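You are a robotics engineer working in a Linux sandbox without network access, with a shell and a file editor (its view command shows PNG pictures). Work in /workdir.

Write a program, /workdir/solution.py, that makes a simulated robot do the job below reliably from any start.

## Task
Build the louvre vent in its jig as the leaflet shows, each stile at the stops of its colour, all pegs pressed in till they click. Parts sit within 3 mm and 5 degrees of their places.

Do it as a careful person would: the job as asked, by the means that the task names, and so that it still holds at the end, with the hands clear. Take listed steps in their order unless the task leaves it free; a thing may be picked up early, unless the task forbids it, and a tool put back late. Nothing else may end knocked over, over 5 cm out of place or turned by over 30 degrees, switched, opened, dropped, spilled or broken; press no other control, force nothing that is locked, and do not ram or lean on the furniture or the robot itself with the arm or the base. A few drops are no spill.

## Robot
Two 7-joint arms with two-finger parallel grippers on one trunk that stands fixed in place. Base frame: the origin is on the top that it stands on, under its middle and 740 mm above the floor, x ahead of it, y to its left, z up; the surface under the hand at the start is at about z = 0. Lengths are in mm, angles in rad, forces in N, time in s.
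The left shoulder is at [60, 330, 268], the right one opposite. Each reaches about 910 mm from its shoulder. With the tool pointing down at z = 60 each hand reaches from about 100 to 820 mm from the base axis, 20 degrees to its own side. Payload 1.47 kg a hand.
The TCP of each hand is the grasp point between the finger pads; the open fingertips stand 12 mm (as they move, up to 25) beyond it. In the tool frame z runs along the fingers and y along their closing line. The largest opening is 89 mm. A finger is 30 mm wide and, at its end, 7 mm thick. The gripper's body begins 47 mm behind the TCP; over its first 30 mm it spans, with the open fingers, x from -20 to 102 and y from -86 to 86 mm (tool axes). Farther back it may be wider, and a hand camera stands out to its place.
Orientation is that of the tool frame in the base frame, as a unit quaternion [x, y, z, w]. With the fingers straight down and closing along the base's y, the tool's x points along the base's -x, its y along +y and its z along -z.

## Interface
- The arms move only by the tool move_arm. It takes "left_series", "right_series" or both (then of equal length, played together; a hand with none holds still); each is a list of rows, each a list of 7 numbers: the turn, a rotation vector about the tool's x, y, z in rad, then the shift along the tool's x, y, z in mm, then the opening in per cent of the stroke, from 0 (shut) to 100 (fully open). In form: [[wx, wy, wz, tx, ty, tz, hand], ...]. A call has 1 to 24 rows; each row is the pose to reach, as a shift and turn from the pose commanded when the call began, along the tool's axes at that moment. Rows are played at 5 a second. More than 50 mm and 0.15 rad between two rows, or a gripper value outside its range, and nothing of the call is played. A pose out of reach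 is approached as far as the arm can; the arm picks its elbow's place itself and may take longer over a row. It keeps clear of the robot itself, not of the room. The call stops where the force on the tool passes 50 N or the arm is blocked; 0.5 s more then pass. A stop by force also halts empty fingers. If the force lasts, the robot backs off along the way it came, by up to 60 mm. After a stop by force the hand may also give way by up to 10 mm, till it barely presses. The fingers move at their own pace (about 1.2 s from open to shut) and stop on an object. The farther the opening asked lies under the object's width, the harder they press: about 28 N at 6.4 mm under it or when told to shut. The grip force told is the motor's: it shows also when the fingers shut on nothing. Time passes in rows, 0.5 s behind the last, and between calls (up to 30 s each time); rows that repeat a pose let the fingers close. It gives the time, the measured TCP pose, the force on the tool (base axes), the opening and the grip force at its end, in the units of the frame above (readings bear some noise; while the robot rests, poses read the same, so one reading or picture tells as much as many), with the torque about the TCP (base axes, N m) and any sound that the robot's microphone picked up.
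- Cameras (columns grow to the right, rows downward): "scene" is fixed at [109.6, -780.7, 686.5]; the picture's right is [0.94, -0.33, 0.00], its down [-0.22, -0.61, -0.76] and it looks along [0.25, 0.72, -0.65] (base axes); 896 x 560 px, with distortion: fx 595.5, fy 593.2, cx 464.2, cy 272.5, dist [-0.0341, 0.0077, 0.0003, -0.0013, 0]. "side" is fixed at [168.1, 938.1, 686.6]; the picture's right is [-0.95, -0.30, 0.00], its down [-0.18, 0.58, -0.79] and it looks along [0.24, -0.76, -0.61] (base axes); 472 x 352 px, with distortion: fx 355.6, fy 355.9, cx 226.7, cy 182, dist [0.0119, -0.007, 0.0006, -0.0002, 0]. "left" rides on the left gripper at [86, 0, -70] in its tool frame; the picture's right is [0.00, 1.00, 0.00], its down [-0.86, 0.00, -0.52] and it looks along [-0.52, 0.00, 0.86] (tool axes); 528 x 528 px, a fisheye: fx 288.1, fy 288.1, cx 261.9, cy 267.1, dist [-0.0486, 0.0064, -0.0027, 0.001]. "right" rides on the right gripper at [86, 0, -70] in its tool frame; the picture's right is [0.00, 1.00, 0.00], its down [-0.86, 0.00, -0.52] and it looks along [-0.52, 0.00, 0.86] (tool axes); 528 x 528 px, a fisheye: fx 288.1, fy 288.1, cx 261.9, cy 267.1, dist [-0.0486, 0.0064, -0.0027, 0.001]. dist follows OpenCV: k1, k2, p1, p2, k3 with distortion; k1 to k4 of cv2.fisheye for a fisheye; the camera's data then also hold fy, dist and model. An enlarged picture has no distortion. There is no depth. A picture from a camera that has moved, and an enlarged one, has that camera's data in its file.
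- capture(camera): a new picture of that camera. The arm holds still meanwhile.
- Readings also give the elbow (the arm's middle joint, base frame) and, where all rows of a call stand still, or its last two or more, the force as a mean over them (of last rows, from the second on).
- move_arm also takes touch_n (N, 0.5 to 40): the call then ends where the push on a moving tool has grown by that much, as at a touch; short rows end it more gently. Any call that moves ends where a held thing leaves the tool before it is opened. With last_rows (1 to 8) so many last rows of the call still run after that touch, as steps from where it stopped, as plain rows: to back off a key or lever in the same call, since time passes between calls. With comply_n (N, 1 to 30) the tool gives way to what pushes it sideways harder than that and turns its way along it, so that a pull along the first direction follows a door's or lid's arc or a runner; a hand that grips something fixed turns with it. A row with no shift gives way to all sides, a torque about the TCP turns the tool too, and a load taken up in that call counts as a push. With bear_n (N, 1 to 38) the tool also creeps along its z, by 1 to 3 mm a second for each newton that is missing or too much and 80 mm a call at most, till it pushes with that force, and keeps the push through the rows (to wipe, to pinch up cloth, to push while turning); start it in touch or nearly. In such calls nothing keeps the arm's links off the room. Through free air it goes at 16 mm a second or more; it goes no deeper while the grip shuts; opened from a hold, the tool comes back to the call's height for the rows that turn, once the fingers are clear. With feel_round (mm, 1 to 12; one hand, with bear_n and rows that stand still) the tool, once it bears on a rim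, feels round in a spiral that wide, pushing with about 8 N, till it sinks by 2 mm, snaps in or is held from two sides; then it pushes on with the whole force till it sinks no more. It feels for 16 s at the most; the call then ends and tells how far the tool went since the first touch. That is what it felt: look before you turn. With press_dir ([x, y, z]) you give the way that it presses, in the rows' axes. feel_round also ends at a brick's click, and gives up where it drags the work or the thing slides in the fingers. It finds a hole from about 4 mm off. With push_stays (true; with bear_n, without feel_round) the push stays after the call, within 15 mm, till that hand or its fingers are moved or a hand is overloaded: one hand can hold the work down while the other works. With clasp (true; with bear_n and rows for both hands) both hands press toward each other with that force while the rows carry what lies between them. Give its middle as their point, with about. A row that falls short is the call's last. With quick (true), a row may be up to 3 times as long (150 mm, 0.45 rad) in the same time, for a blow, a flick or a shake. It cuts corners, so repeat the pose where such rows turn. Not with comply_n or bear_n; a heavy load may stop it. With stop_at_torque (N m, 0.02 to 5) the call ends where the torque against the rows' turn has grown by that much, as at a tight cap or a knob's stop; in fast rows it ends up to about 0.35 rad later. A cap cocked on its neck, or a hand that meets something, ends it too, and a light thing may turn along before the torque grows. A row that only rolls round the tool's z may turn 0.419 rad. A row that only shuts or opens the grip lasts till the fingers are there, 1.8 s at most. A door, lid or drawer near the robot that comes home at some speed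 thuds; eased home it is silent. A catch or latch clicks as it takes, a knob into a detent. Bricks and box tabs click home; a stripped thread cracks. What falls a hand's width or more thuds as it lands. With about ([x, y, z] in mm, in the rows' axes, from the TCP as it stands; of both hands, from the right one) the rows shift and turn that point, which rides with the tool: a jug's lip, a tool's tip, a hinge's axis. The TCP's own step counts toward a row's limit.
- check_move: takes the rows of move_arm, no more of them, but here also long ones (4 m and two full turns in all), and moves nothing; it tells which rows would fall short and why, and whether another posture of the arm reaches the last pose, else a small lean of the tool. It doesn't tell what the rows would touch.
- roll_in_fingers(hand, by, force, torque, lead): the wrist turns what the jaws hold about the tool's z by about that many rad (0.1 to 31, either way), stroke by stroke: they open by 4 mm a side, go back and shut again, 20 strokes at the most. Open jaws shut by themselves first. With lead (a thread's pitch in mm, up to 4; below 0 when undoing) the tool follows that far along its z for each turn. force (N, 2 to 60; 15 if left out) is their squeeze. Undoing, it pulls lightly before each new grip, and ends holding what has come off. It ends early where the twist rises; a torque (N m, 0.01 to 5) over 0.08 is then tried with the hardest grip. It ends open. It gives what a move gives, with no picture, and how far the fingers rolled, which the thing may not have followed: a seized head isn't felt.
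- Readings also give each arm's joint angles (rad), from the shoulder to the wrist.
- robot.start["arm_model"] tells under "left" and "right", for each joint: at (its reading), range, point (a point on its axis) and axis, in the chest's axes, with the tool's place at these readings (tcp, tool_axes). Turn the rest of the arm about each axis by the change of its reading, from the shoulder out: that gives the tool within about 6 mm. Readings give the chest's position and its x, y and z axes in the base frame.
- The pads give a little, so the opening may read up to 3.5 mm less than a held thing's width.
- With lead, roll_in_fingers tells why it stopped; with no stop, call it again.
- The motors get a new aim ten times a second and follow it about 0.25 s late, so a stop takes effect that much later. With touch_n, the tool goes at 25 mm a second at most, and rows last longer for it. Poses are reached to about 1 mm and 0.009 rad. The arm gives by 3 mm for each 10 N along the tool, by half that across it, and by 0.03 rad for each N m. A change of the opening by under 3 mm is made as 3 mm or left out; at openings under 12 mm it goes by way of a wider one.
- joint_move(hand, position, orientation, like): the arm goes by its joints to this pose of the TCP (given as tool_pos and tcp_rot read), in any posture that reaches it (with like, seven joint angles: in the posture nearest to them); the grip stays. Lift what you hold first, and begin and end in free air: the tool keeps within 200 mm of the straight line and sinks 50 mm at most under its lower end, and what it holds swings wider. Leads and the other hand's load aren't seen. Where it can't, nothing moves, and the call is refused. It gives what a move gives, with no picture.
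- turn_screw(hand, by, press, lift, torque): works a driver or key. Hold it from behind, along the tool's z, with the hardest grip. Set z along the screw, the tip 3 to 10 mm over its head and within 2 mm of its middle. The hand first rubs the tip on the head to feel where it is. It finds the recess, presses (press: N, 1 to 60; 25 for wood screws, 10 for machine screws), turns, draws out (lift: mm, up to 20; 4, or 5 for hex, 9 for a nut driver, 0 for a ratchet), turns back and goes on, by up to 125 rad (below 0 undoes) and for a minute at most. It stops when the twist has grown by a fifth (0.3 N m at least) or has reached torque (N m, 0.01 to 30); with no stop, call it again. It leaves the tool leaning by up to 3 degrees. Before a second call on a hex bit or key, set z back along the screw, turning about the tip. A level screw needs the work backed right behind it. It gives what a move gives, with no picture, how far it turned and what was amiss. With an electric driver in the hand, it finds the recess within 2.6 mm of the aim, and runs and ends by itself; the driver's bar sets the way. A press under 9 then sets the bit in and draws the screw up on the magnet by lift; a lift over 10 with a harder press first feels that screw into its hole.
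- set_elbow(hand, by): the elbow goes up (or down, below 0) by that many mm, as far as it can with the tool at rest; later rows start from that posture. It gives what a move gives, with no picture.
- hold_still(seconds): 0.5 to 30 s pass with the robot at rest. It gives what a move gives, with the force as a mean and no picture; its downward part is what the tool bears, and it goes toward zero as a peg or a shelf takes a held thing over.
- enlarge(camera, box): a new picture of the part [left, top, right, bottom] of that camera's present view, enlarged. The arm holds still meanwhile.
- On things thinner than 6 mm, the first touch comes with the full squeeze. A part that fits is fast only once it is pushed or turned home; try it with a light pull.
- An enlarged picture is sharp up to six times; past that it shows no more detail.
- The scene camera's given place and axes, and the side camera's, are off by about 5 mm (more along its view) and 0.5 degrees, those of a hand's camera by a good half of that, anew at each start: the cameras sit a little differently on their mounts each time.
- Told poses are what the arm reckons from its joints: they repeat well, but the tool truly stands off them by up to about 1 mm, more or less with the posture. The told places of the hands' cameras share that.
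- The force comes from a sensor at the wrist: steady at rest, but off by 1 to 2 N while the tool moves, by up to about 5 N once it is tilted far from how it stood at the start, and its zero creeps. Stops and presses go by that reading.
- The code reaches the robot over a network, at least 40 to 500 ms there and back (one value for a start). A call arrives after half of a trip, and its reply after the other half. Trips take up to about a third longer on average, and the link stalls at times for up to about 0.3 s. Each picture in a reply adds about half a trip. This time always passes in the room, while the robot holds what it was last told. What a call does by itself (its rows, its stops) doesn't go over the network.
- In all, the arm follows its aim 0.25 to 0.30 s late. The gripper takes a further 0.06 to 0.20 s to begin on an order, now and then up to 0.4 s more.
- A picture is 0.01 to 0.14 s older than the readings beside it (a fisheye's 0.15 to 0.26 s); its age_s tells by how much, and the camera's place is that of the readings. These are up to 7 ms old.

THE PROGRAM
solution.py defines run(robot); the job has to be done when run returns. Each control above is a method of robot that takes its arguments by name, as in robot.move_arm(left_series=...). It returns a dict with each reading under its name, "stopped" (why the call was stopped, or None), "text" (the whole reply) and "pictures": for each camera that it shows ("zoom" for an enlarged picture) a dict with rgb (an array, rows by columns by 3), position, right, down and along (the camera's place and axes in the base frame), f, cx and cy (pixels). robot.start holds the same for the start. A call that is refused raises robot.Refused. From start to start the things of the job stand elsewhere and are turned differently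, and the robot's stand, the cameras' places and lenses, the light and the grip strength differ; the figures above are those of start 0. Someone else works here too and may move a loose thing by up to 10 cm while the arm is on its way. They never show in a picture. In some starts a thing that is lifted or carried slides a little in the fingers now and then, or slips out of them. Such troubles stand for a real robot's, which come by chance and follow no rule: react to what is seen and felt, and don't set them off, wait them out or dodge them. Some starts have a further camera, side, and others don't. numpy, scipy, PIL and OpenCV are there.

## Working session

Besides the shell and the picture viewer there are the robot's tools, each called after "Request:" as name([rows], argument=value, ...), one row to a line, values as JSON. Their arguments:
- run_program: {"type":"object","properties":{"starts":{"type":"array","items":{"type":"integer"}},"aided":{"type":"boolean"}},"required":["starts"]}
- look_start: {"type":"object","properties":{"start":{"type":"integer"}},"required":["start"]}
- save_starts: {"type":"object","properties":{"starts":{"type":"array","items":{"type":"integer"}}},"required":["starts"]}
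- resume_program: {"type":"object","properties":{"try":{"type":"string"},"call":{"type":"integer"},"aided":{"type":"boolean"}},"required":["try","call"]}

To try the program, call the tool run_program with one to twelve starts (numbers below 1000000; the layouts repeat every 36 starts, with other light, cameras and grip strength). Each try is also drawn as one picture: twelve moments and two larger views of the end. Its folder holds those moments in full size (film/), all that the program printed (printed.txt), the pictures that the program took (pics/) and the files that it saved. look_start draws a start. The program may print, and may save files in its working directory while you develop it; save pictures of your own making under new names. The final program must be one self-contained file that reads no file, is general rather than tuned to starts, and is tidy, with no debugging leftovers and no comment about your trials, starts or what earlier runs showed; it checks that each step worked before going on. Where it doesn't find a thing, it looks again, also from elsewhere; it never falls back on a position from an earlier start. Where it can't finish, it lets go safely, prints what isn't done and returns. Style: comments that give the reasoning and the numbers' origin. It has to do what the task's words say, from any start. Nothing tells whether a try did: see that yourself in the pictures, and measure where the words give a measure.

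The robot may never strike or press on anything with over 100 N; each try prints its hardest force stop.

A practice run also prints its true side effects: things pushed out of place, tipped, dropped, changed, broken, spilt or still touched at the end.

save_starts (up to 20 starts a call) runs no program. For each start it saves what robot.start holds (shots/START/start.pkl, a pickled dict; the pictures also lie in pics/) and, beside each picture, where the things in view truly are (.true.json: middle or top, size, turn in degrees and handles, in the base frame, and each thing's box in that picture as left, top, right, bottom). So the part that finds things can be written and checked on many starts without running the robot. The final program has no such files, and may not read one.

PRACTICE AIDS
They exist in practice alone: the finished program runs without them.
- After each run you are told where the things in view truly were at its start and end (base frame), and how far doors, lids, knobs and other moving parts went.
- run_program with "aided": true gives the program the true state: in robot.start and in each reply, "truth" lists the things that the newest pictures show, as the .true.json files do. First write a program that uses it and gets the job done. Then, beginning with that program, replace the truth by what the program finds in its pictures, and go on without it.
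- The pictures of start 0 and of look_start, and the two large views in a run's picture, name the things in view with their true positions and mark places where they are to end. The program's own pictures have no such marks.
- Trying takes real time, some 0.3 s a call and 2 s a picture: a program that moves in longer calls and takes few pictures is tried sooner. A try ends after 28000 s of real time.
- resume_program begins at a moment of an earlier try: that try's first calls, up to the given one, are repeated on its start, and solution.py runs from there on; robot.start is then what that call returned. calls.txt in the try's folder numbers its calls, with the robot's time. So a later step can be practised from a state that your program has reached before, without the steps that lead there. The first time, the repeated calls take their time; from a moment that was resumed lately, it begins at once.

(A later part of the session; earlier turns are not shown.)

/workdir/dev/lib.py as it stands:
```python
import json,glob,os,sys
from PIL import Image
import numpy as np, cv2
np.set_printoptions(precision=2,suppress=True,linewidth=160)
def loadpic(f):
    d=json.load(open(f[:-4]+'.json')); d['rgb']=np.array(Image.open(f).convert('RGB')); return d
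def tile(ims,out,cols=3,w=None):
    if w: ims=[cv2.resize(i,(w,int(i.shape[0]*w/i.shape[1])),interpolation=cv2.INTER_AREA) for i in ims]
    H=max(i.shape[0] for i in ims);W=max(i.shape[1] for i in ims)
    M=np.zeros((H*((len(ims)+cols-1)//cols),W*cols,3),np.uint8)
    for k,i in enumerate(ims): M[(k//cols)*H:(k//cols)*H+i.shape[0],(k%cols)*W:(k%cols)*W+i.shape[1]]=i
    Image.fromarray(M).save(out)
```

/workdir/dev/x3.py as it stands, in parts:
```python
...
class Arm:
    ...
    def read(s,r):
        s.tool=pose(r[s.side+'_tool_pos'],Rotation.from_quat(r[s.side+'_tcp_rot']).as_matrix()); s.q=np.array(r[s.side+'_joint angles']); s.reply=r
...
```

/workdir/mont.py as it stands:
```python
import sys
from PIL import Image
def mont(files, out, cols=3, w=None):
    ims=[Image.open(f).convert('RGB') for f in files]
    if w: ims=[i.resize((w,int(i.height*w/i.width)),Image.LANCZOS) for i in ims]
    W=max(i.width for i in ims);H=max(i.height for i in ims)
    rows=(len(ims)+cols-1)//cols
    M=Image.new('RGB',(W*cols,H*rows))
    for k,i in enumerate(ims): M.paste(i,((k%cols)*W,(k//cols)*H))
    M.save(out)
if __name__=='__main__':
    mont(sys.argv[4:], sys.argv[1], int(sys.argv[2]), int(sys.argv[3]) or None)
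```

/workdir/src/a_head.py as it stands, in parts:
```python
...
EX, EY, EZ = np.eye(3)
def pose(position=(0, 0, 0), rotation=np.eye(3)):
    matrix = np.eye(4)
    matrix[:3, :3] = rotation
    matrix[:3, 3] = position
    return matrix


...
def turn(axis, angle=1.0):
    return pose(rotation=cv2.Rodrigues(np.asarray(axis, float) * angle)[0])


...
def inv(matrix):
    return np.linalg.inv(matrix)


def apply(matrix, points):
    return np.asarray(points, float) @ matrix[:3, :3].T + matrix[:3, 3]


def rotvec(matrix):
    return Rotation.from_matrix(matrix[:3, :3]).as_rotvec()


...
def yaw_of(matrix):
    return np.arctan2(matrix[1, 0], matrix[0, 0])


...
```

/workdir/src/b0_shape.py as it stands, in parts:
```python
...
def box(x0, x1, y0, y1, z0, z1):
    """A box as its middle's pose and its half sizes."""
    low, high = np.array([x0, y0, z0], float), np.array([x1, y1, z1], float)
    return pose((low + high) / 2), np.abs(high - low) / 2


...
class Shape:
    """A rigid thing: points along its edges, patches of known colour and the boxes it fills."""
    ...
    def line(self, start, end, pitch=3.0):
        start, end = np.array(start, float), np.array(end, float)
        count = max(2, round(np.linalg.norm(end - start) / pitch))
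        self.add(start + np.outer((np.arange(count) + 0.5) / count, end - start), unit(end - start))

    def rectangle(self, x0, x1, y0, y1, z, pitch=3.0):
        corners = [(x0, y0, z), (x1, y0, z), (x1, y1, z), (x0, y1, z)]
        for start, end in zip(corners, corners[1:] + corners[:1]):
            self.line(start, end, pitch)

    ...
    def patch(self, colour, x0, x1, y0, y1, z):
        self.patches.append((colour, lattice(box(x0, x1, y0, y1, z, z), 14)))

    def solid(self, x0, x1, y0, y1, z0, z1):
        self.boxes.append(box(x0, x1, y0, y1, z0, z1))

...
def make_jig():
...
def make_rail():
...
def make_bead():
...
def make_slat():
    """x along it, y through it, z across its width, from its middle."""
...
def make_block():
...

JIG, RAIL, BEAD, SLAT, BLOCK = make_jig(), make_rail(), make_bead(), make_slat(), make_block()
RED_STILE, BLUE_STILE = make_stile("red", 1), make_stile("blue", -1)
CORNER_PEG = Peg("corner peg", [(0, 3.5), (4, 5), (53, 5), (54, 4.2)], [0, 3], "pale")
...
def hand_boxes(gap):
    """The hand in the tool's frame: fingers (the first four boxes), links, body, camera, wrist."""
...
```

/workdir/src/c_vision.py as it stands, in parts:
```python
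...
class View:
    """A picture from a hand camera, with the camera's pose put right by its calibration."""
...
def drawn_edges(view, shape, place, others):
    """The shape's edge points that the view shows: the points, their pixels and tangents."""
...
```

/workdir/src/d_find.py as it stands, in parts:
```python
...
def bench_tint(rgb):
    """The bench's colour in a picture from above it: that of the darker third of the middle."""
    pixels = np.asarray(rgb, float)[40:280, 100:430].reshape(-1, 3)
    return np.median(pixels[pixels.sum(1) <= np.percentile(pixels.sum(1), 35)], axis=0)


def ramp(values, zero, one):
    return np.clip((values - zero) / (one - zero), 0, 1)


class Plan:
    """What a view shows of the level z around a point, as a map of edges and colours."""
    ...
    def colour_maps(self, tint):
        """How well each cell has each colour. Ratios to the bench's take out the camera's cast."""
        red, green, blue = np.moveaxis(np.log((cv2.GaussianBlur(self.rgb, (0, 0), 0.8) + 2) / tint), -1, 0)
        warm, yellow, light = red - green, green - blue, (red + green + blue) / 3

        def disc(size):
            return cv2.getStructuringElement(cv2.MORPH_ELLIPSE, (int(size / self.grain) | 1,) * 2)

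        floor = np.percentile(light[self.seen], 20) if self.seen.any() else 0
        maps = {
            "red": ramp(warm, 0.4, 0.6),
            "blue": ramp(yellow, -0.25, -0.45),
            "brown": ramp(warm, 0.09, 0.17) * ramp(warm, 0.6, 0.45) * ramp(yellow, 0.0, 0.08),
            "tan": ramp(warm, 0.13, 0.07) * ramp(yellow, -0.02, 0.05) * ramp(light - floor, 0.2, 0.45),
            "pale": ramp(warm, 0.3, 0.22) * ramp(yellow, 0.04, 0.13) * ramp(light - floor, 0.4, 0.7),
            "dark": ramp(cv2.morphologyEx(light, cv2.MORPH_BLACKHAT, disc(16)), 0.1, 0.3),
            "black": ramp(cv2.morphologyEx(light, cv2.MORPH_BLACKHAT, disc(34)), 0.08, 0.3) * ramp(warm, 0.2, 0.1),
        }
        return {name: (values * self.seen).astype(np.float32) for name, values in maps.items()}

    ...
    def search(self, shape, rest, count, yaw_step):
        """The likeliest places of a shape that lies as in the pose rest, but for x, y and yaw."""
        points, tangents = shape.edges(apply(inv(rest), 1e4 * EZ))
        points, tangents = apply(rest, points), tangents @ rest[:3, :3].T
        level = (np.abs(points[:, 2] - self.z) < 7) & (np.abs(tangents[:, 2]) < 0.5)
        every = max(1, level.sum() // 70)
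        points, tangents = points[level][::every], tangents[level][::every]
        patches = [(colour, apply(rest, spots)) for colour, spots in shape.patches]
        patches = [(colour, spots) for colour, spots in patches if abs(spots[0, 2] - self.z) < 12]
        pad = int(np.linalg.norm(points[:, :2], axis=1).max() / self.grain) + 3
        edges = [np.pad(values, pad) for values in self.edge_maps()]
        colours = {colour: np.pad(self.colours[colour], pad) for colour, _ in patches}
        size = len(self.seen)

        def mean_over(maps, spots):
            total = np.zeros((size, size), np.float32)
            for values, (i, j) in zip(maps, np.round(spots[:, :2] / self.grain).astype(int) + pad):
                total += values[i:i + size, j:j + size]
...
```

View /workdir/start0/pics/000_scene.png

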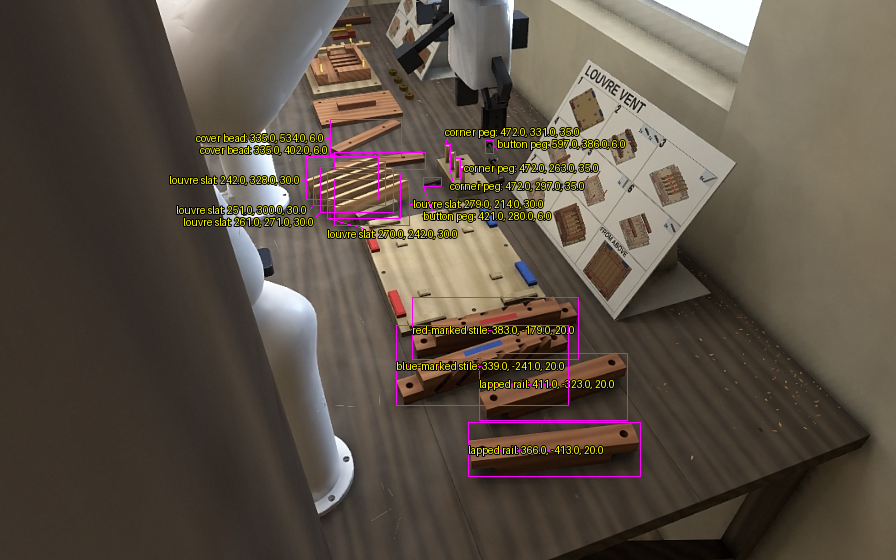

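```bash
cd /workdir; ls pics start0 start0/pics; ls runs/002_start0/pics runs/003_start0/pics runs/004_start0/pics| head -80; cat shots/0/pics/000_scene.true.json | head -c 5000
```

```text
pics:
m1.png
m2.png
m3.png

start0:
pics

start0/pics:
000_left.json
000_left.png
000_right.json
000_right.png
000_scene.json
000_scene.png
000_side.json
000_side.png
runs/002_start0/pics:
000_left.json
000_left.png
000_right.json
000_right.png
000_scene.json
000_scene.png
000_side.json
000_side.png
001_zoom.json
001_zoom.png
002_zoom.json
002_zoom.png
003_zoom.json
003_zoom.png
004_zoom.json
004_zoom.png
005_zoom.json
005_zoom.png
006_zoom.json
006_zoom.png
007_zoom.json
007_zoom.png
008_zoom.json
008_zoom.png
009_zoom.json
009_zoom.png
010_zoom.json
010_zoom.png
011_zoom.json
011_zoom.png
012_zoom.json
012_zoom.png
013_zoom.json
013_zoom.png
014_zoom.json
014_zoom.png

runs/003_start0/pics:
000_left.json
000_left.png
000_right.json
000_right.png
000_scene.json
000_scene.png
000_side.json
000_side.png
003_right.json
003_right.png
005_zoom.json
005_zoom.png
008_zoom.json
008_zoom.png
010_zoom.json
010_zoom.png
012_zoom.json
012_zoom.png
015_zoom.json
015_zoom.png
017_zoom.json
017_zoom.png
020_zoom.json
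020_zoom.png
022_zoom.json
022_zoom.png
024_zoom.json
024_zoom.png
027_zoom.json
027_zoom.png
029_zoom.json
029_zoom.png
031_zoom.json
031_zoom.png
034_zoom.json
034_zoom.png
036_zoom.json
036_zoom.png

runs/004_start0/pics:
000_left.json
{"time_s": 0.0, "things": [{"name": "red-marked stile", "centre": [383.0, -179.0, 20.0], "size": [264.0, 32.0, 40.0], "yaw": -3.0, "tilt": 0, "foot_top_z": [0.0, 40.0], "box": [412, 297, 578, 359]}, {"name": "lapped rail", "centre": [411.0, -323.0, 20.0], "size": [30.0, 214.0, 40.0], "yaw": 90.0, "tilt": 0, "foot_top_z": [0.0, 40.0], "box": [479, 353, 627, 420]}, {"name": "cover bead", "centre": [335.0, 402.0, 6.0], "size": [200.0, 32.0, 12.0], "yaw": -4.0, "tilt": 0, "foot_top_z": [0.0, 12.0], "box": [334, 152, 425, 169]}, {"name": "blue-marked stile", "centre": [339.0, -241.0, 20.0], "size": [264.0, 32.0, 40.0], "yaw": 4.0, "tilt": 0, "foot_top_z": [0.0, 40.0], "box": [396, 325, 568, 405]}, {"name": "lapped rail", "centre": [366.0, -413.0, 20.0], "size": [30.0, 214.0, 40.0], "yaw": 77.0, "tilt": 0, "foot_top_z": [0.0, 40.0], "box": [468, 422, 640, 476]}, {"name": "cover bead", "centre": [335.0, 534.0, 6.0], "size": [200.0, 32.0, 12.0], "yaw": -151.0, "tilt": 0, "foot_top_z": [0.0, 12.0], "box": [330, 119, 401, 157]}, {"name": "louvre slat", "centre": [242.0, 328.0, 30.0], "size": [44.0, 164.0, 8.0], "yaw": 93.0, "tilt": 90, "foot_top_z": [8.0, 52.0], "box": [306, 156, 378, 199]}, {"name": "louvre slat", "centre": [251.0, 300.0, 30.0], "size": [44.0, 164.0, 8.0], "yaw": 93.0, "tilt": 90, "foot_top_z": [8.0, 52.0], "box": [313, 161, 385, 205]}, {"name": "louvre slat", "centre": [261.0, 271.0, 30.0], "size": [44.0, 164.0, 8.0], "yaw": 93.0, "tilt": 90, "foot_top_z": [8.0, 52.0], "box": [320, 167, 393, 212]}, {"name": "louvre slat", "centre":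 [270.0, 242.0, 30.0], "size": [44.0, 164.0, 8.0], "yaw": 93.0, "tilt": 90, "foot_top_z": [8.0, 52.0], "box": [327, 173, 400, 218]}, {"name": "louvre slat", "centre": [279.0, 214.0, 30.0], "size": [44.0, 164.0, 8.0], "yaw": 93.0, "tilt": 90, "foot_top_z": [8.0, 52.0], "box": [334, 179, 409, 225]}, {"name": "corner peg", "centre": [472.0, 331.0, 35.0], "size": [10.0, 10.0, 54.0], "yaw": -90.0, "tilt": 0, "foot_top_z": [8.0, 62.0], "box": [445, 144, 450, 163]}, {"name": "button peg", "centre": [597.0, 386.0, 6.0], "size": [16.0, 16.0, 38.0], "yaw": -50.0, "tilt": 79, "foot_top_z": [-7.0, 19.0], "box": [485, 140, 493, 153]}, {"name": "corner peg", "centre": [472.0, 297.0, 35.0], "size": [10.0, 10.0, 54.0], "yaw": -90.0, "tilt": 0, "foot_top_z": [8.0, 62.0], "box": [450, 151, 455, 171]}, {"name": "button peg", "centre": [421.0, 280.0, 6.0], "size": [16.0, 16.0, 38.0], "yaw": 124.0, "tilt": 79, "foot_top_z": [-7.0, 19.0], "box": [423, 177, 441, 186]}, {"name": "corner peg", "centre": [472.0, 263.0, 35.0], "size": [10.0, 10.0, 54.0], "yaw": -90.0, "tilt": 0, "foot_top_z": [8.0, 62.0], "box": [455, 158, 460, 179]}]}
```

```bash
cd /workdir; ls runs/005_start0/pics/*.png | tr '\n' ' '; python3 mont.py pics/m1.png 3 520 runs/005_start0/pics/0{87,91,95,80,82,93}_zoom.png 2>&1 | tail -1; python3 mont.py pics/m2.png 3 600 runs/002_start0/pics/00{1,2,3,4,5,6}_zoom.png
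```

```text
runs/005_start0/pics/000_left.png runs/005_start0/pics/000_right.png runs/005_start0/pics/000_scene.png runs/005_start0/pics/000_side.png runs/005_start0/pics/005_right.png runs/005_start0/pics/006_zoom.png runs/005_start0/pics/009_right.png runs/005_start0/pics/010_zoom.png runs/005_start0/pics/012_right.png runs/005_start0/pics/013_zoom.png runs/005_start0/pics/016_right.png runs/005_start0/pics/017_zoom.png runs/005_start0/pics/019_right.png runs/005_start0/pics/020_zoom.png runs/005_start0/pics/023_right.png runs/005_start0/pics/024_zoom.png runs/005_start0/pics/026_zoom.png runs/005_start0/pics/028_zoom.png runs/005_start0/pics/031_zoom.png runs/005_start0/pics/033_zoom.png runs/005_start0/pics/036_zoom.png runs/005_start0/pics/038_zoom.png runs/005_start0/pics/041_zoom.png runs/005_start0/pics/043_zoom.png runs/005_start0/pics/046_zoom.png runs/005_start0/pics/048_zoom.png runs/005_start0/pics/050_zoom.png runs/005_start0/pics/054_zoom.png runs/005_start0/pics/058_left.png runs/005_start0/pics/059_zoom.png runs/005_start0/pics/062_left.png runs/005_start0/pics/063_zoom.png runs/005_start0/pics/065_left.png runs/005_start0/pics/066_zoom.png runs/005_start0/pics/069_left.png runs/005_start0/pics/070_zoom.png runs/005_start0/pics/072_left.png runs/005_start0/pics/073_zoom.png runs/005_start0/pics/076_left.png runs/005_start0/pics/077_zoom.png runs/005_start0/pics/079_zoom.png runs/005_start0/pics/082_zoom.png runs/005_start0/pics/084_zoom.png runs/005_start0/pics/087_zoom.png runs/005_start0/pics/091_zoom.png runs/005_start0/pics/093_zoom.png runs/005_start0/pics/095_zoom.png FileNotFoundError: [Errno 2] No such file or directory: 'runs/005_start0/pics/080_zoom.png'
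```

```bash
cd /workdir; python3 mont.py pics/m1.png 3 520 runs/005_start0/pics/0{87,91,95,79,82,93}_zoom.png 2>&1 | tail -1; python3 mont.py pics/m2.png 3 600 runs/002_start0/pics/00{1,2,3,4,5,6}_zoom.png
```

```text
(no output)
```

View /workdir/pics/m1.png

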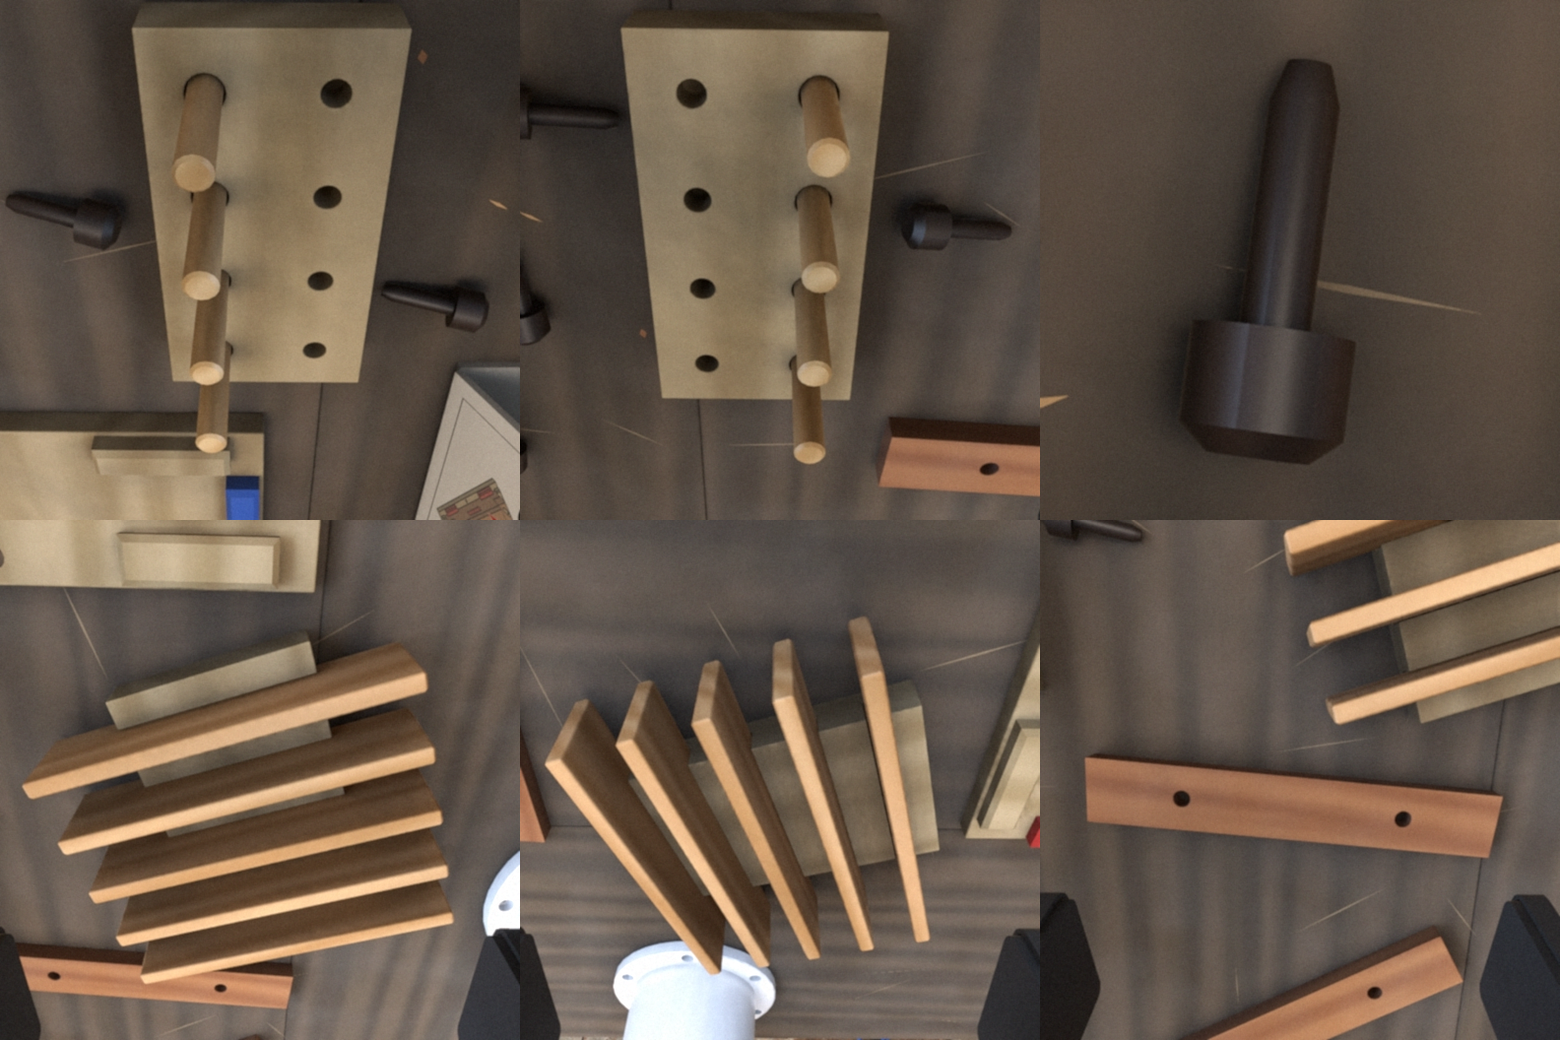

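View /workdir/pics/m2.png

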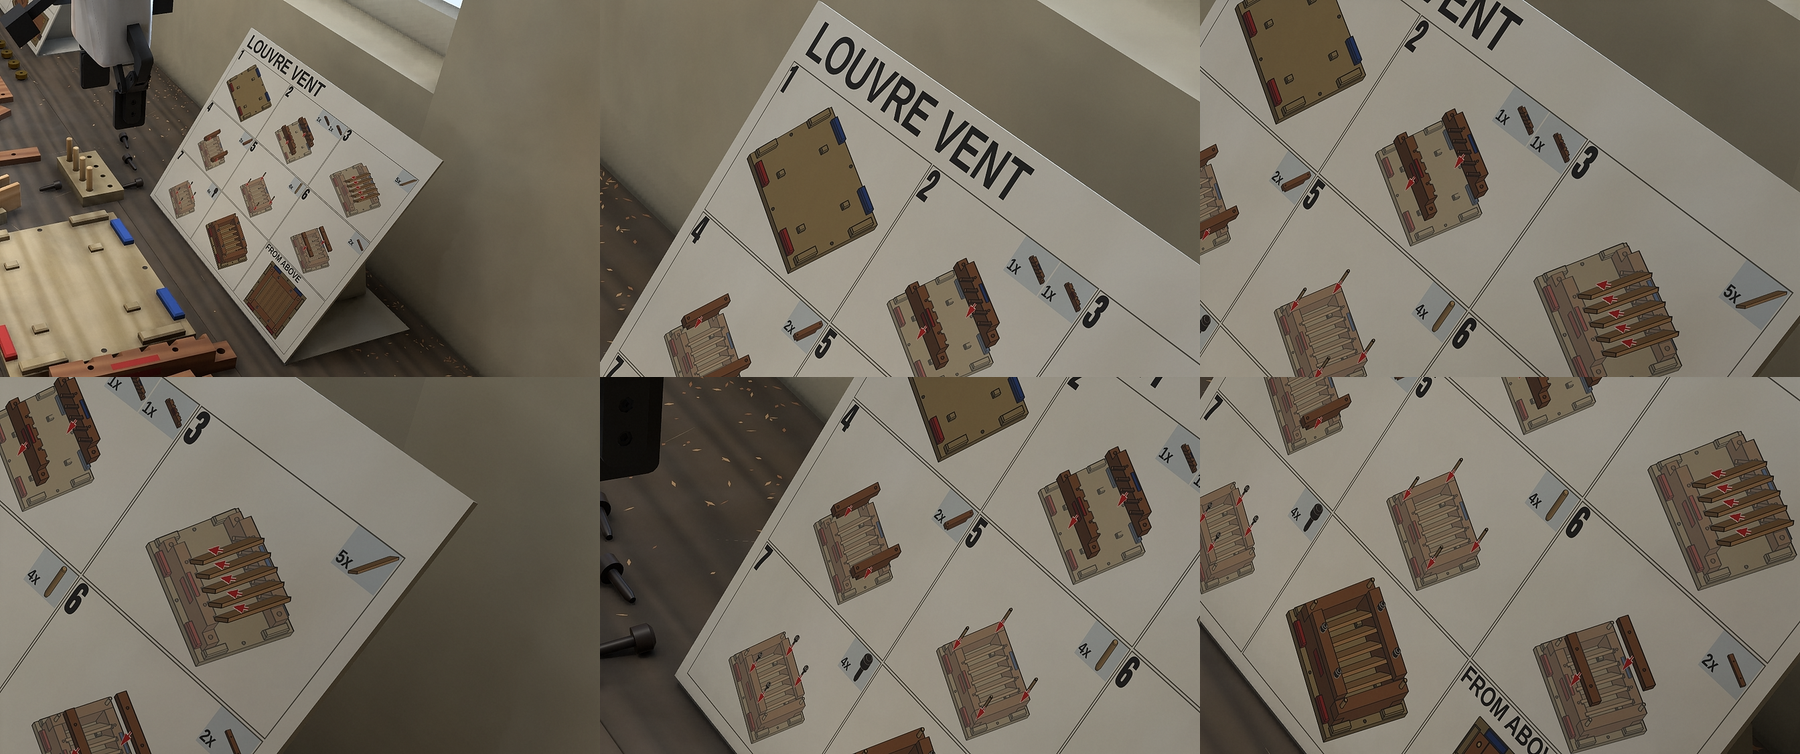

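```bash
cd /workdir; python3 mont.py pics/m1.png 4 480 $(for s in 1 2 3 4 5 6 7 8 9 10 11 12 13 14 16 19; do echo shots/$s/pics/000_scene.png; done); python3 mont.py pics/m2.png 5 380 $(for s in 0 1 2 3 4 5 6 7 8 9 10 11 12 13 14 15 16 17 18 19; do echo shots/$s/pics/000_left.png; done)
```

```text
(no output)
```

View /workdir/pics/m1.png

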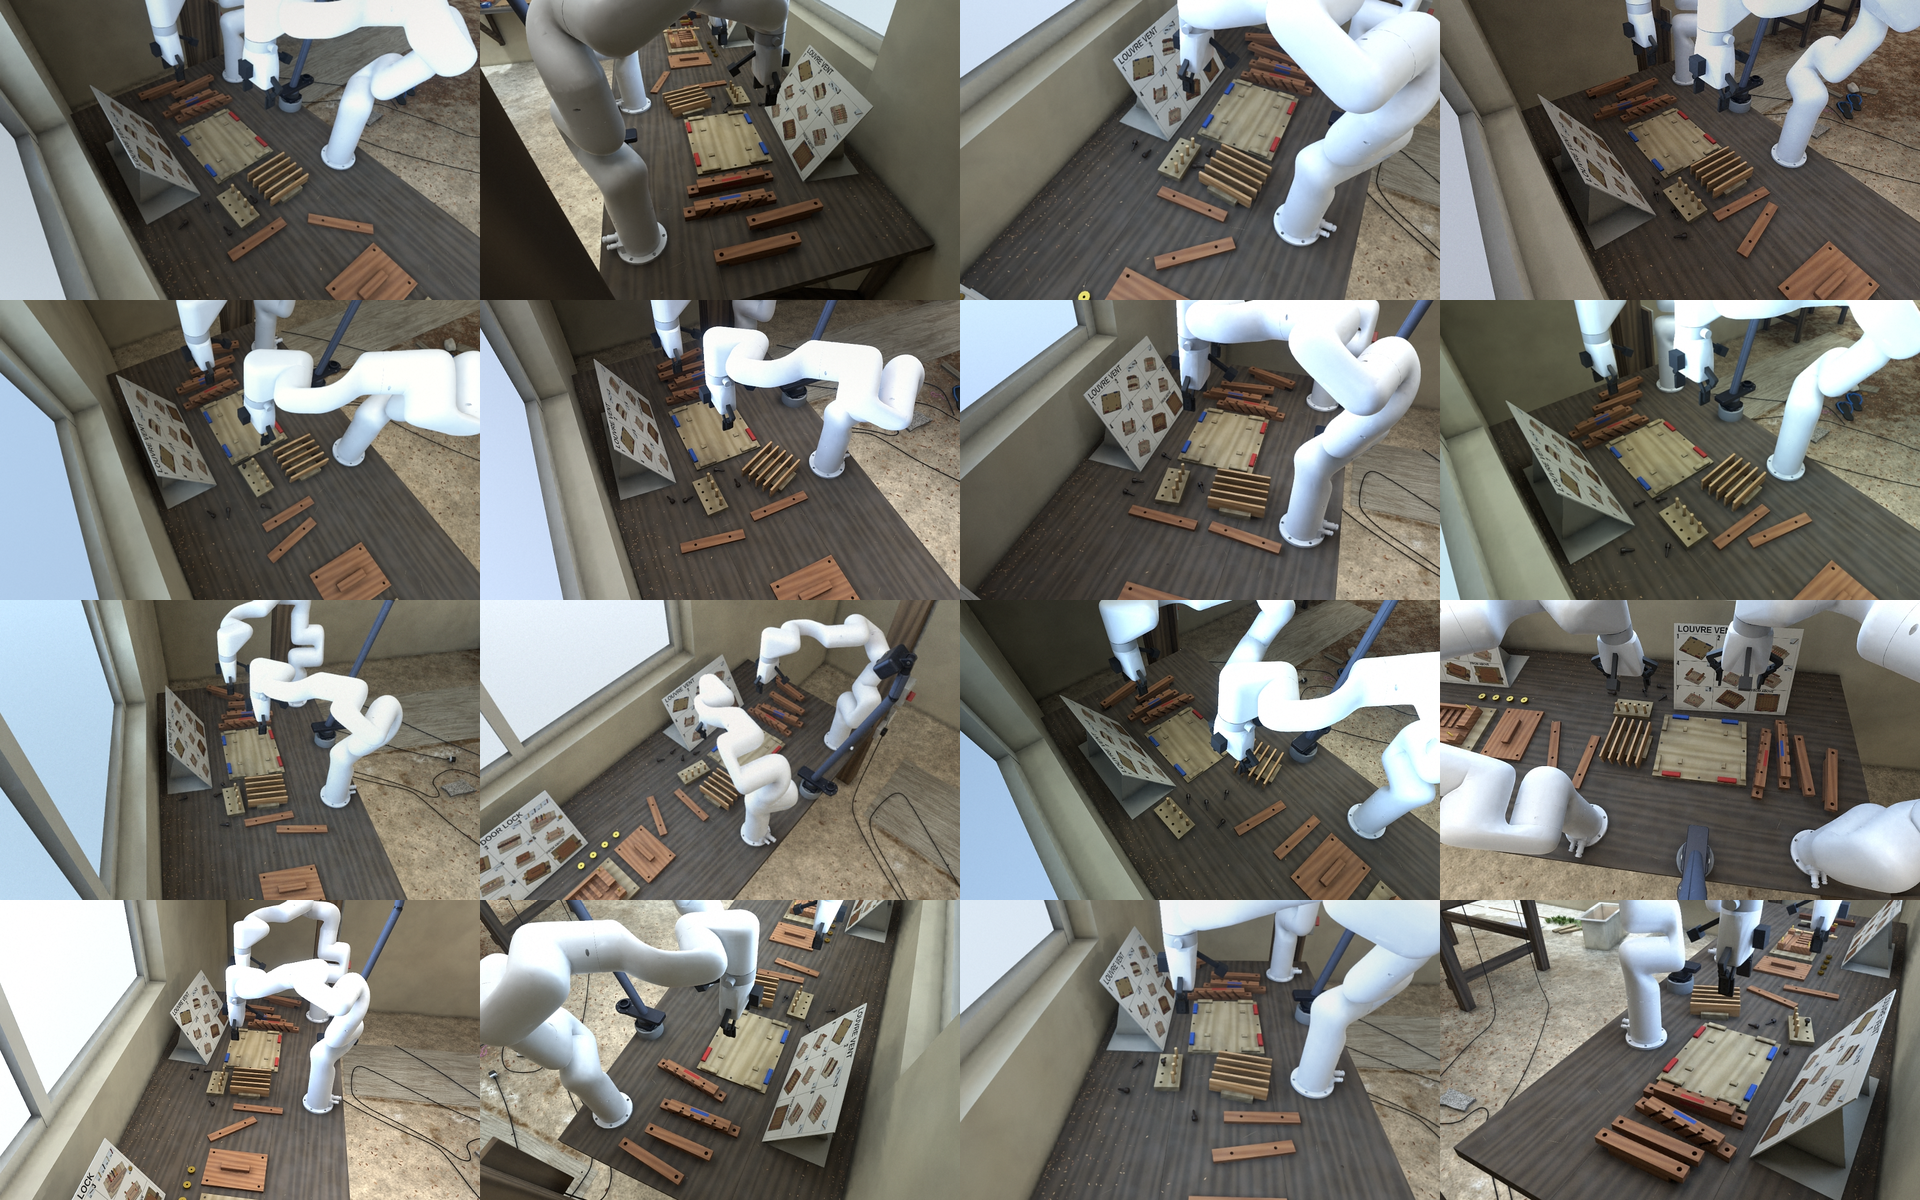

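View /workdir/pics/m2.png

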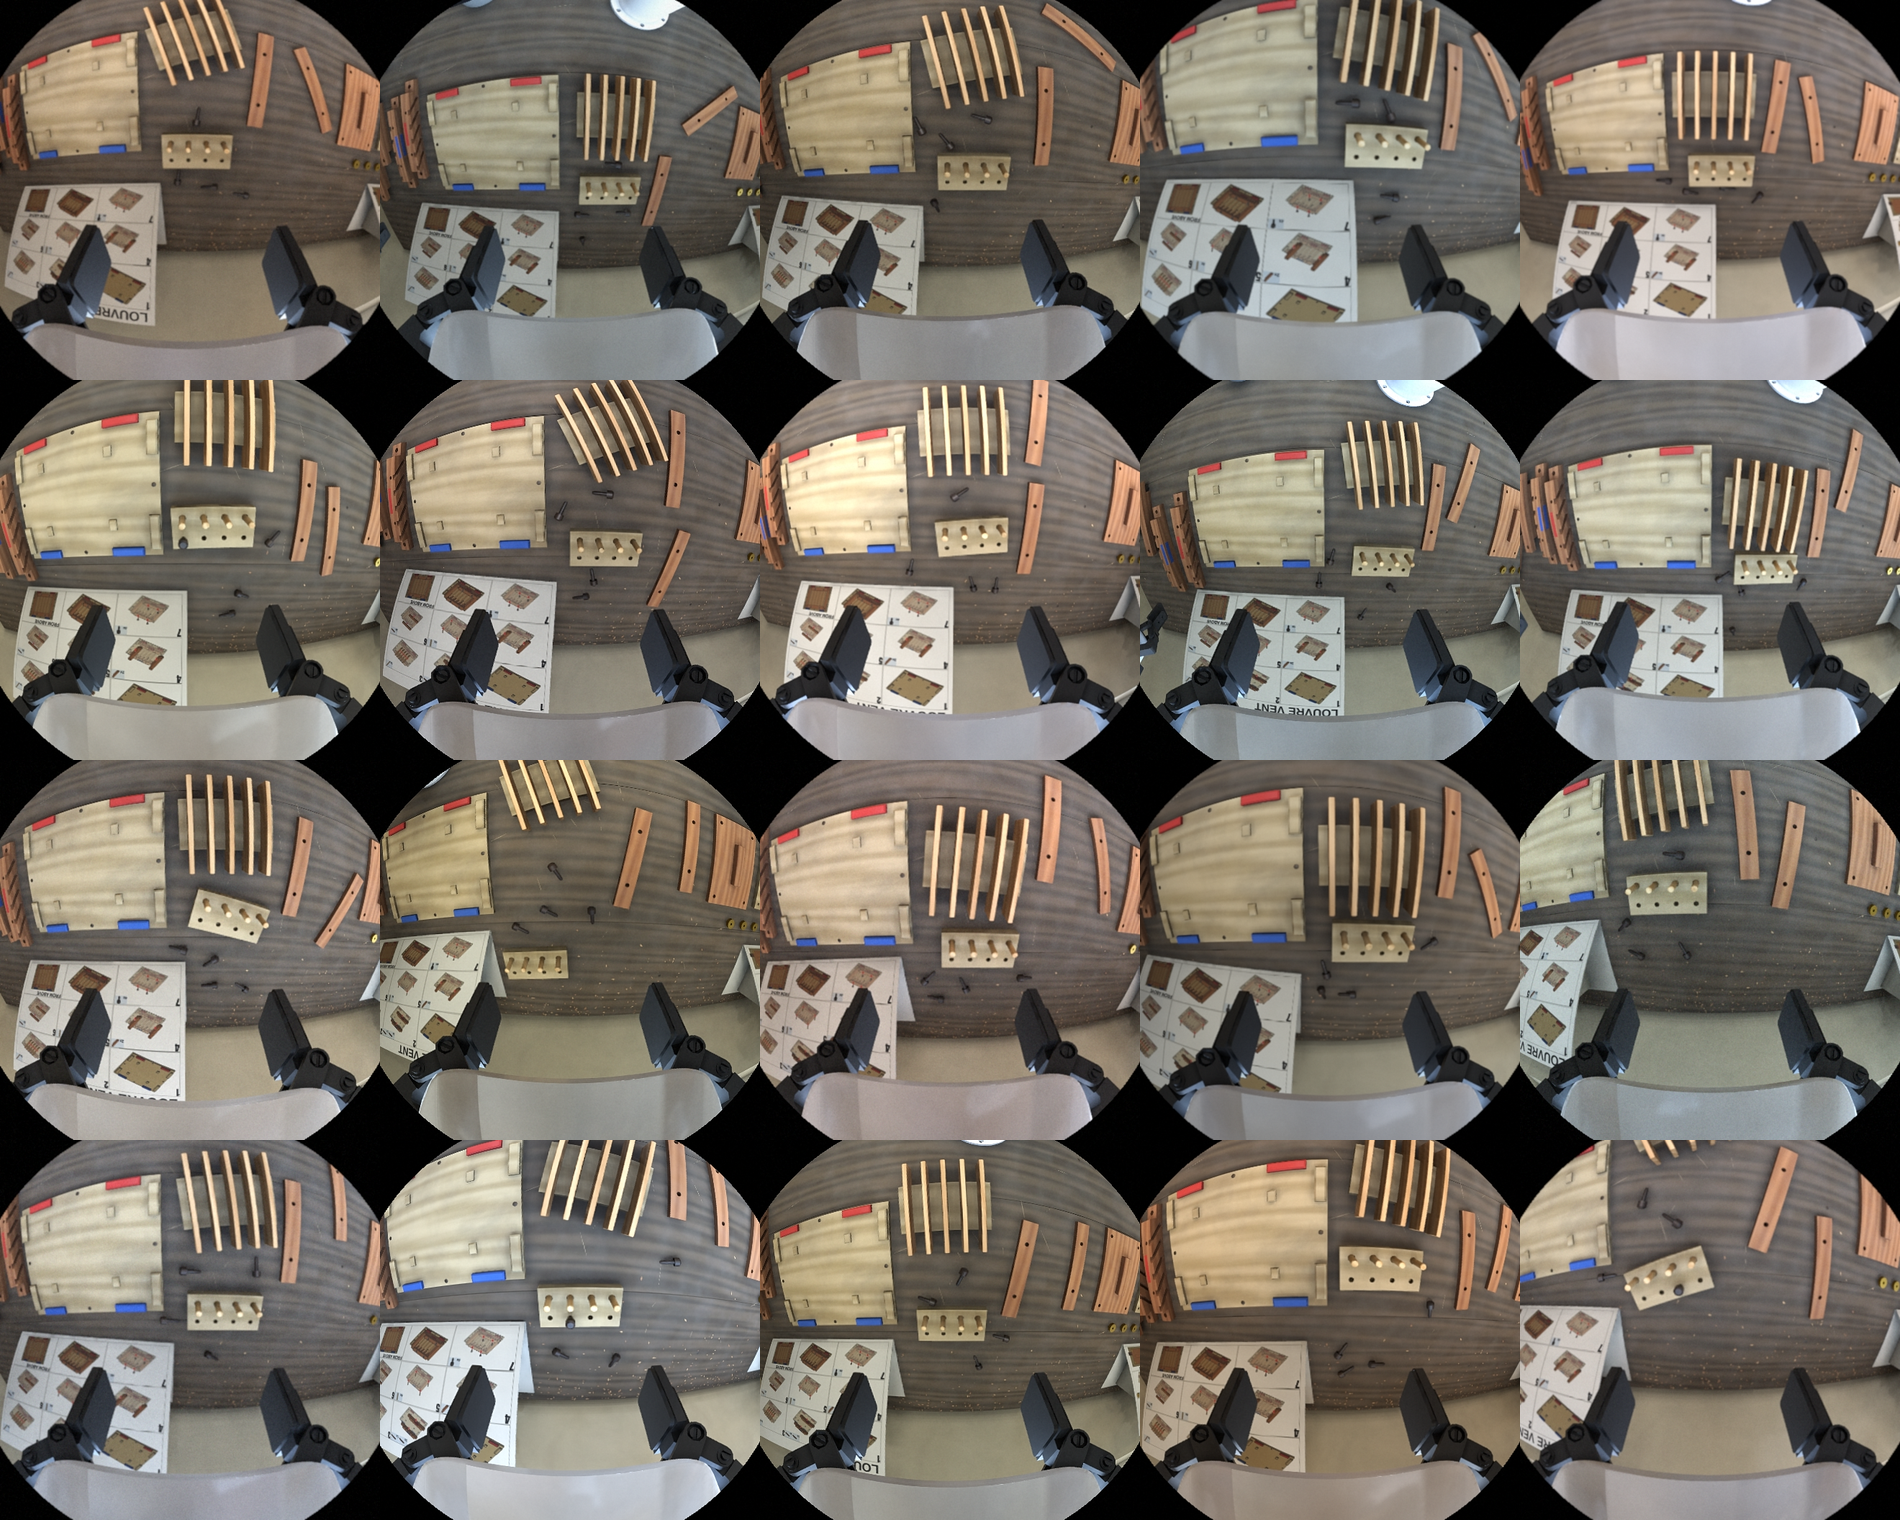

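```bash
cd /workdir; python3 - <<'E'
import re
s=open('src/b0_shape.py').read()
s=s.replace('''JIG, RAIL, BEAD, SLAT, BLOCK = make_jig(), make_rail(), make_bead(), make_slat(), make_block()
''','''def make_leaflet():
    """From the middle of its lower edge, x toward its back: an A3 board that leans by 30 degrees."""
    leaflet, lean = Shape("leaflet"), turn(EY, np.pi / 6)
    leaflet.rectangle(0, 0, -210, 210, 0, 6.0)
    for y in (-210, 210):
        leaflet.line((0, y, 0), apply(lean, (0, y, 297)), 4.0)
        leaflet.patch("bench", -8, 8, y * 1.06, y * 1.12, 0)
        leaflet.patch("white", 8, 14, y * 0.8, y * 0.94, 0)
    leaflet.patch("white", 5, 5, -180, 180, 0)
    leaflet.patch("bench", -8, -8, -180, 180, 0)
    middle, half = box(0, 20, -210, 210, 0, 297)
    leaflet.boxes.append((lean @ middle, half))
    leaflet.solid(60, 190, -210, 210, 0, 100)       # its prop and foot
    return leaflet


JIG, RAIL, BEAD, SLAT, BLOCK = make_jig(), make_rail(), make_bead(), make_slat(), make_block()
LEAFLET = make_leaflet()
''').replace("leaflet.rectangle(0, 0, -210, 210, 0, 6.0)","leaflet.line((0, -210, 0), (0, 210, 0), 6.0)")
open('src/b0_shape.py','w').write(s)
s=open('src/d_find.py').read()
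s=s.replace('''            "dark": ramp''','''            "white": ramp(yellow, 0.06, 0.0) * ramp(yellow, -0.4, -0.3) * ramp(light - floor, 0.3, 0.6),
            "bench": ramp(light - floor, 0.45, 0.3),
            "dark": ramp''')
open('src/d_find.py','w').write(s)
E
cat > dev/t_find2.py <<'E'
import sys,time; sys.path.insert(0,'dev')
from lib import *
for f in ('a_head','b0_shape','c_vision','d_find'): exec(open(f'src/{f}.py').read())
CAM=pose((86,0,-70),np.array([[0,1,0],[-0.8558,0,-0.5173],[-0.5173,0,0.8558]]).T)
def overlay(view,items,s=2,others=()):
    im=cv2.resize(view.rgb.astype(np.uint8),None,fx=s,fy=s,interpolation=cv2.INTER_CUBIC)
    for shape,place in items:
        _,px,_,_=drawn_edges(view,shape,place,others)
        for u in px: cv2.circle(im,tuple(np.round(((u+0.5)*s-0.5)*16).astype(int)),14,(0,255,0),-1,cv2.LINE_AA,4)
    return im
ims=[]
for s in map(int,sys.argv[1:]):
  V={}
  for side in ('right','left'):
    p=loadpic(f'shots/{s}/pics/000_{side}.png'); v=View(p,tint=bench_tint(p['rgb']))
    tool=v.told@inv(CAM); v.blockers=[(tool@m,h+2) for m,h in hand_boxes(88)[:8]]; V[side]=v
  v=V['right']; pl=Plan(v,v.eye+[80,0,0],400,12,2.0); J=pl.search(JIG,np.eye(4),1,0.04)[0]; J,q=fit([v],JIG,J,[.005,.005,.04,5,5,4],5)
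  out=[f'{s} jig {J[0,3]:.0f},{J[1,3]:.0f},{np.degrees(yaw_of(J)):.1f}']
  for side,v in V.items():
    pl=Plan(v,apply(J,[200,0,0]),150,0,2.5)
    for P in pl.search(LEAFLET,np.eye(4),1,0.03):
        P,q=fit([v],LEAFLET,P,[.002,.05,.04,15,15,1],12); R=inv(J)@P
        out.append(f'{side[0]} q{q:.2f} {R[0,3]:.0f},{R[1,3]:.0f},{np.degrees(rotvec(R)).round(1)}')
        if side=='right': ims.append(overlay(v,[(LEAFLET,P)],1))
  print(*out,sep=' | ')
tile(ims,'pics/m1.png',5,380)
E
python3 dev/t_find2.py $(seq 0 19)
```

```text
Traceback (most recent call last):
  File "/workdir/dev/t_find2.py", line 21, in <module>
    for P in pl.search(LEAFLET,np.eye(4),1,0.03):
             ~~~~~~~~~^^^^^^^^^^^^^^^^^^^^^^^^^^
  File "<string>", line 97, in search
  File "<string>", line 97, in <genexpr>
  File "<string>", line 87, in mean_over
ValueError: operands could not be broadcast together with shapes (120,120) (120,0) (120,120) 
```

```bash
cd /workdir; sed -i 's|pad = int(np.linalg.norm(points\[:, :2\], axis=1).max() / self.grain) + 3|pad = int((np.linalg.norm(points[:, :2], axis=1).max() + 30) / self.grain)|' src/d_find.py; python3 dev/t_find2.py $(seq 0 19)
```

```text
0 jig 365,18,-0.1 | r q0.43 204,81,[-0.2  0.1  0.5] | l q0.43 199,86,[-0.3 -3.7  0.4]
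1 jig 367,13,-0.5 | r q0.64 191,83,[ 0.1 -0.  -2.2] | l q0.49 187,86,[ 0.2 -0.2 -2.4]
2 jig 368,12,-0.1 | r q0.58 206,92,[-0.1 -0.9 -3.4] | l q0.49 200,91,[ 0.1  4.6 -3.6]
3 jig 310,11,-0.1 | r q0.54 195,84,[-0.   1.2 -1. ] | l q0.45 197,77,[-0.   0.1 -1.1]
4 jig 360,14,0.1 | r q0.53 221,79,[-0.  -6.  -0.8] | l q0.50 219,82,[ 0.  -0.1 -1.3]
5 jig 361,18,0.0 | r q0.42 211,81,[-0.3 -1.5 -0.1] | l q0.53 213,89,[-0.3  0.5  0.1]
6 jig 366,14,-0.2 | r q0.44 200,77,[-0.  -3.2 -4.7] | l q0.46 205,89,[ 0.3  3.4 -4.9]
7 jig 360,16,0.0 | r q0.49 216,89,[-0.1  1.3 -1.7] | l q0.50 219,79,[-0.1  0.1 -1.8]
8 jig 366,13,-0.1 | r q0.42 211,83,[ 0.1  1.2 -1.7] | l q0.49 216,81,[ 0.1 -0.7 -2. ]
9 jig 366,20,0.1 | r q0.48 203,86,[-0.4 -1.3 -0.9] | l q0.42 198,-80,[-0.4  2.2 -0.7]
10 jig 364,13,-0.0 | r q0.43 203,78,[-0.3  1.6  0.1] | l q0.50 209,85,[-0.4 -3.8  0.3]
11 jig 313,-334,0.1 | r q0.96 168,-76,[-0.2  0.3  1.4] | l q0.87 172,-85,[-0.2 -0.2  1.2]
12 jig 362,12,-0.0 | r q0.92 168,-87,[ 0.2 -3.7  3.1] | l q0.89 175,-85,[-0.   1.3  2.9]
13 jig 363,11,-0.1 | r q0.51 192,73,[-0.2 -0.3 -5.1] | l q0.81 184,-78,[-0.3  0.5 -5.5]
14 jig 362,65,0.3 | r q0.95 171,-93,[ 0.1 -1.7 -0.2] | l q0.97 175,-97,[ 0.   0.3 -0.9]
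15 jig 362,17,-0.1 | r q0.42 198,76,[-0.2 -2.  -3.5] | l q0.48 200,92,[-0.   3.3 -3.8]
16 jig 313,64,0.0 | r q0.51 209,78,[ 0.1  5.9 -1.2] | l q0.87 204,-81,[-0.2  1.2 -0.9]
17 jig 364,14,0.0 | r q0.99 168,-75,[-0.3 -0.3  0.6] | l q0.88 177,-89,[-0.4 -0.3  0.3]
18 jig 370,14,-0.3 | r q0.85 211,-92,[-0.3  0.5  1.6] | l q0.89 201,-99,[-0.6 -0.2  1.4]
19 jig 311,-336,-0.1 | r q0.63 213,84,[-0.3 -1.2 -4.7] | l q0.39 212,89,[-0.   4.3 -4.9]
```

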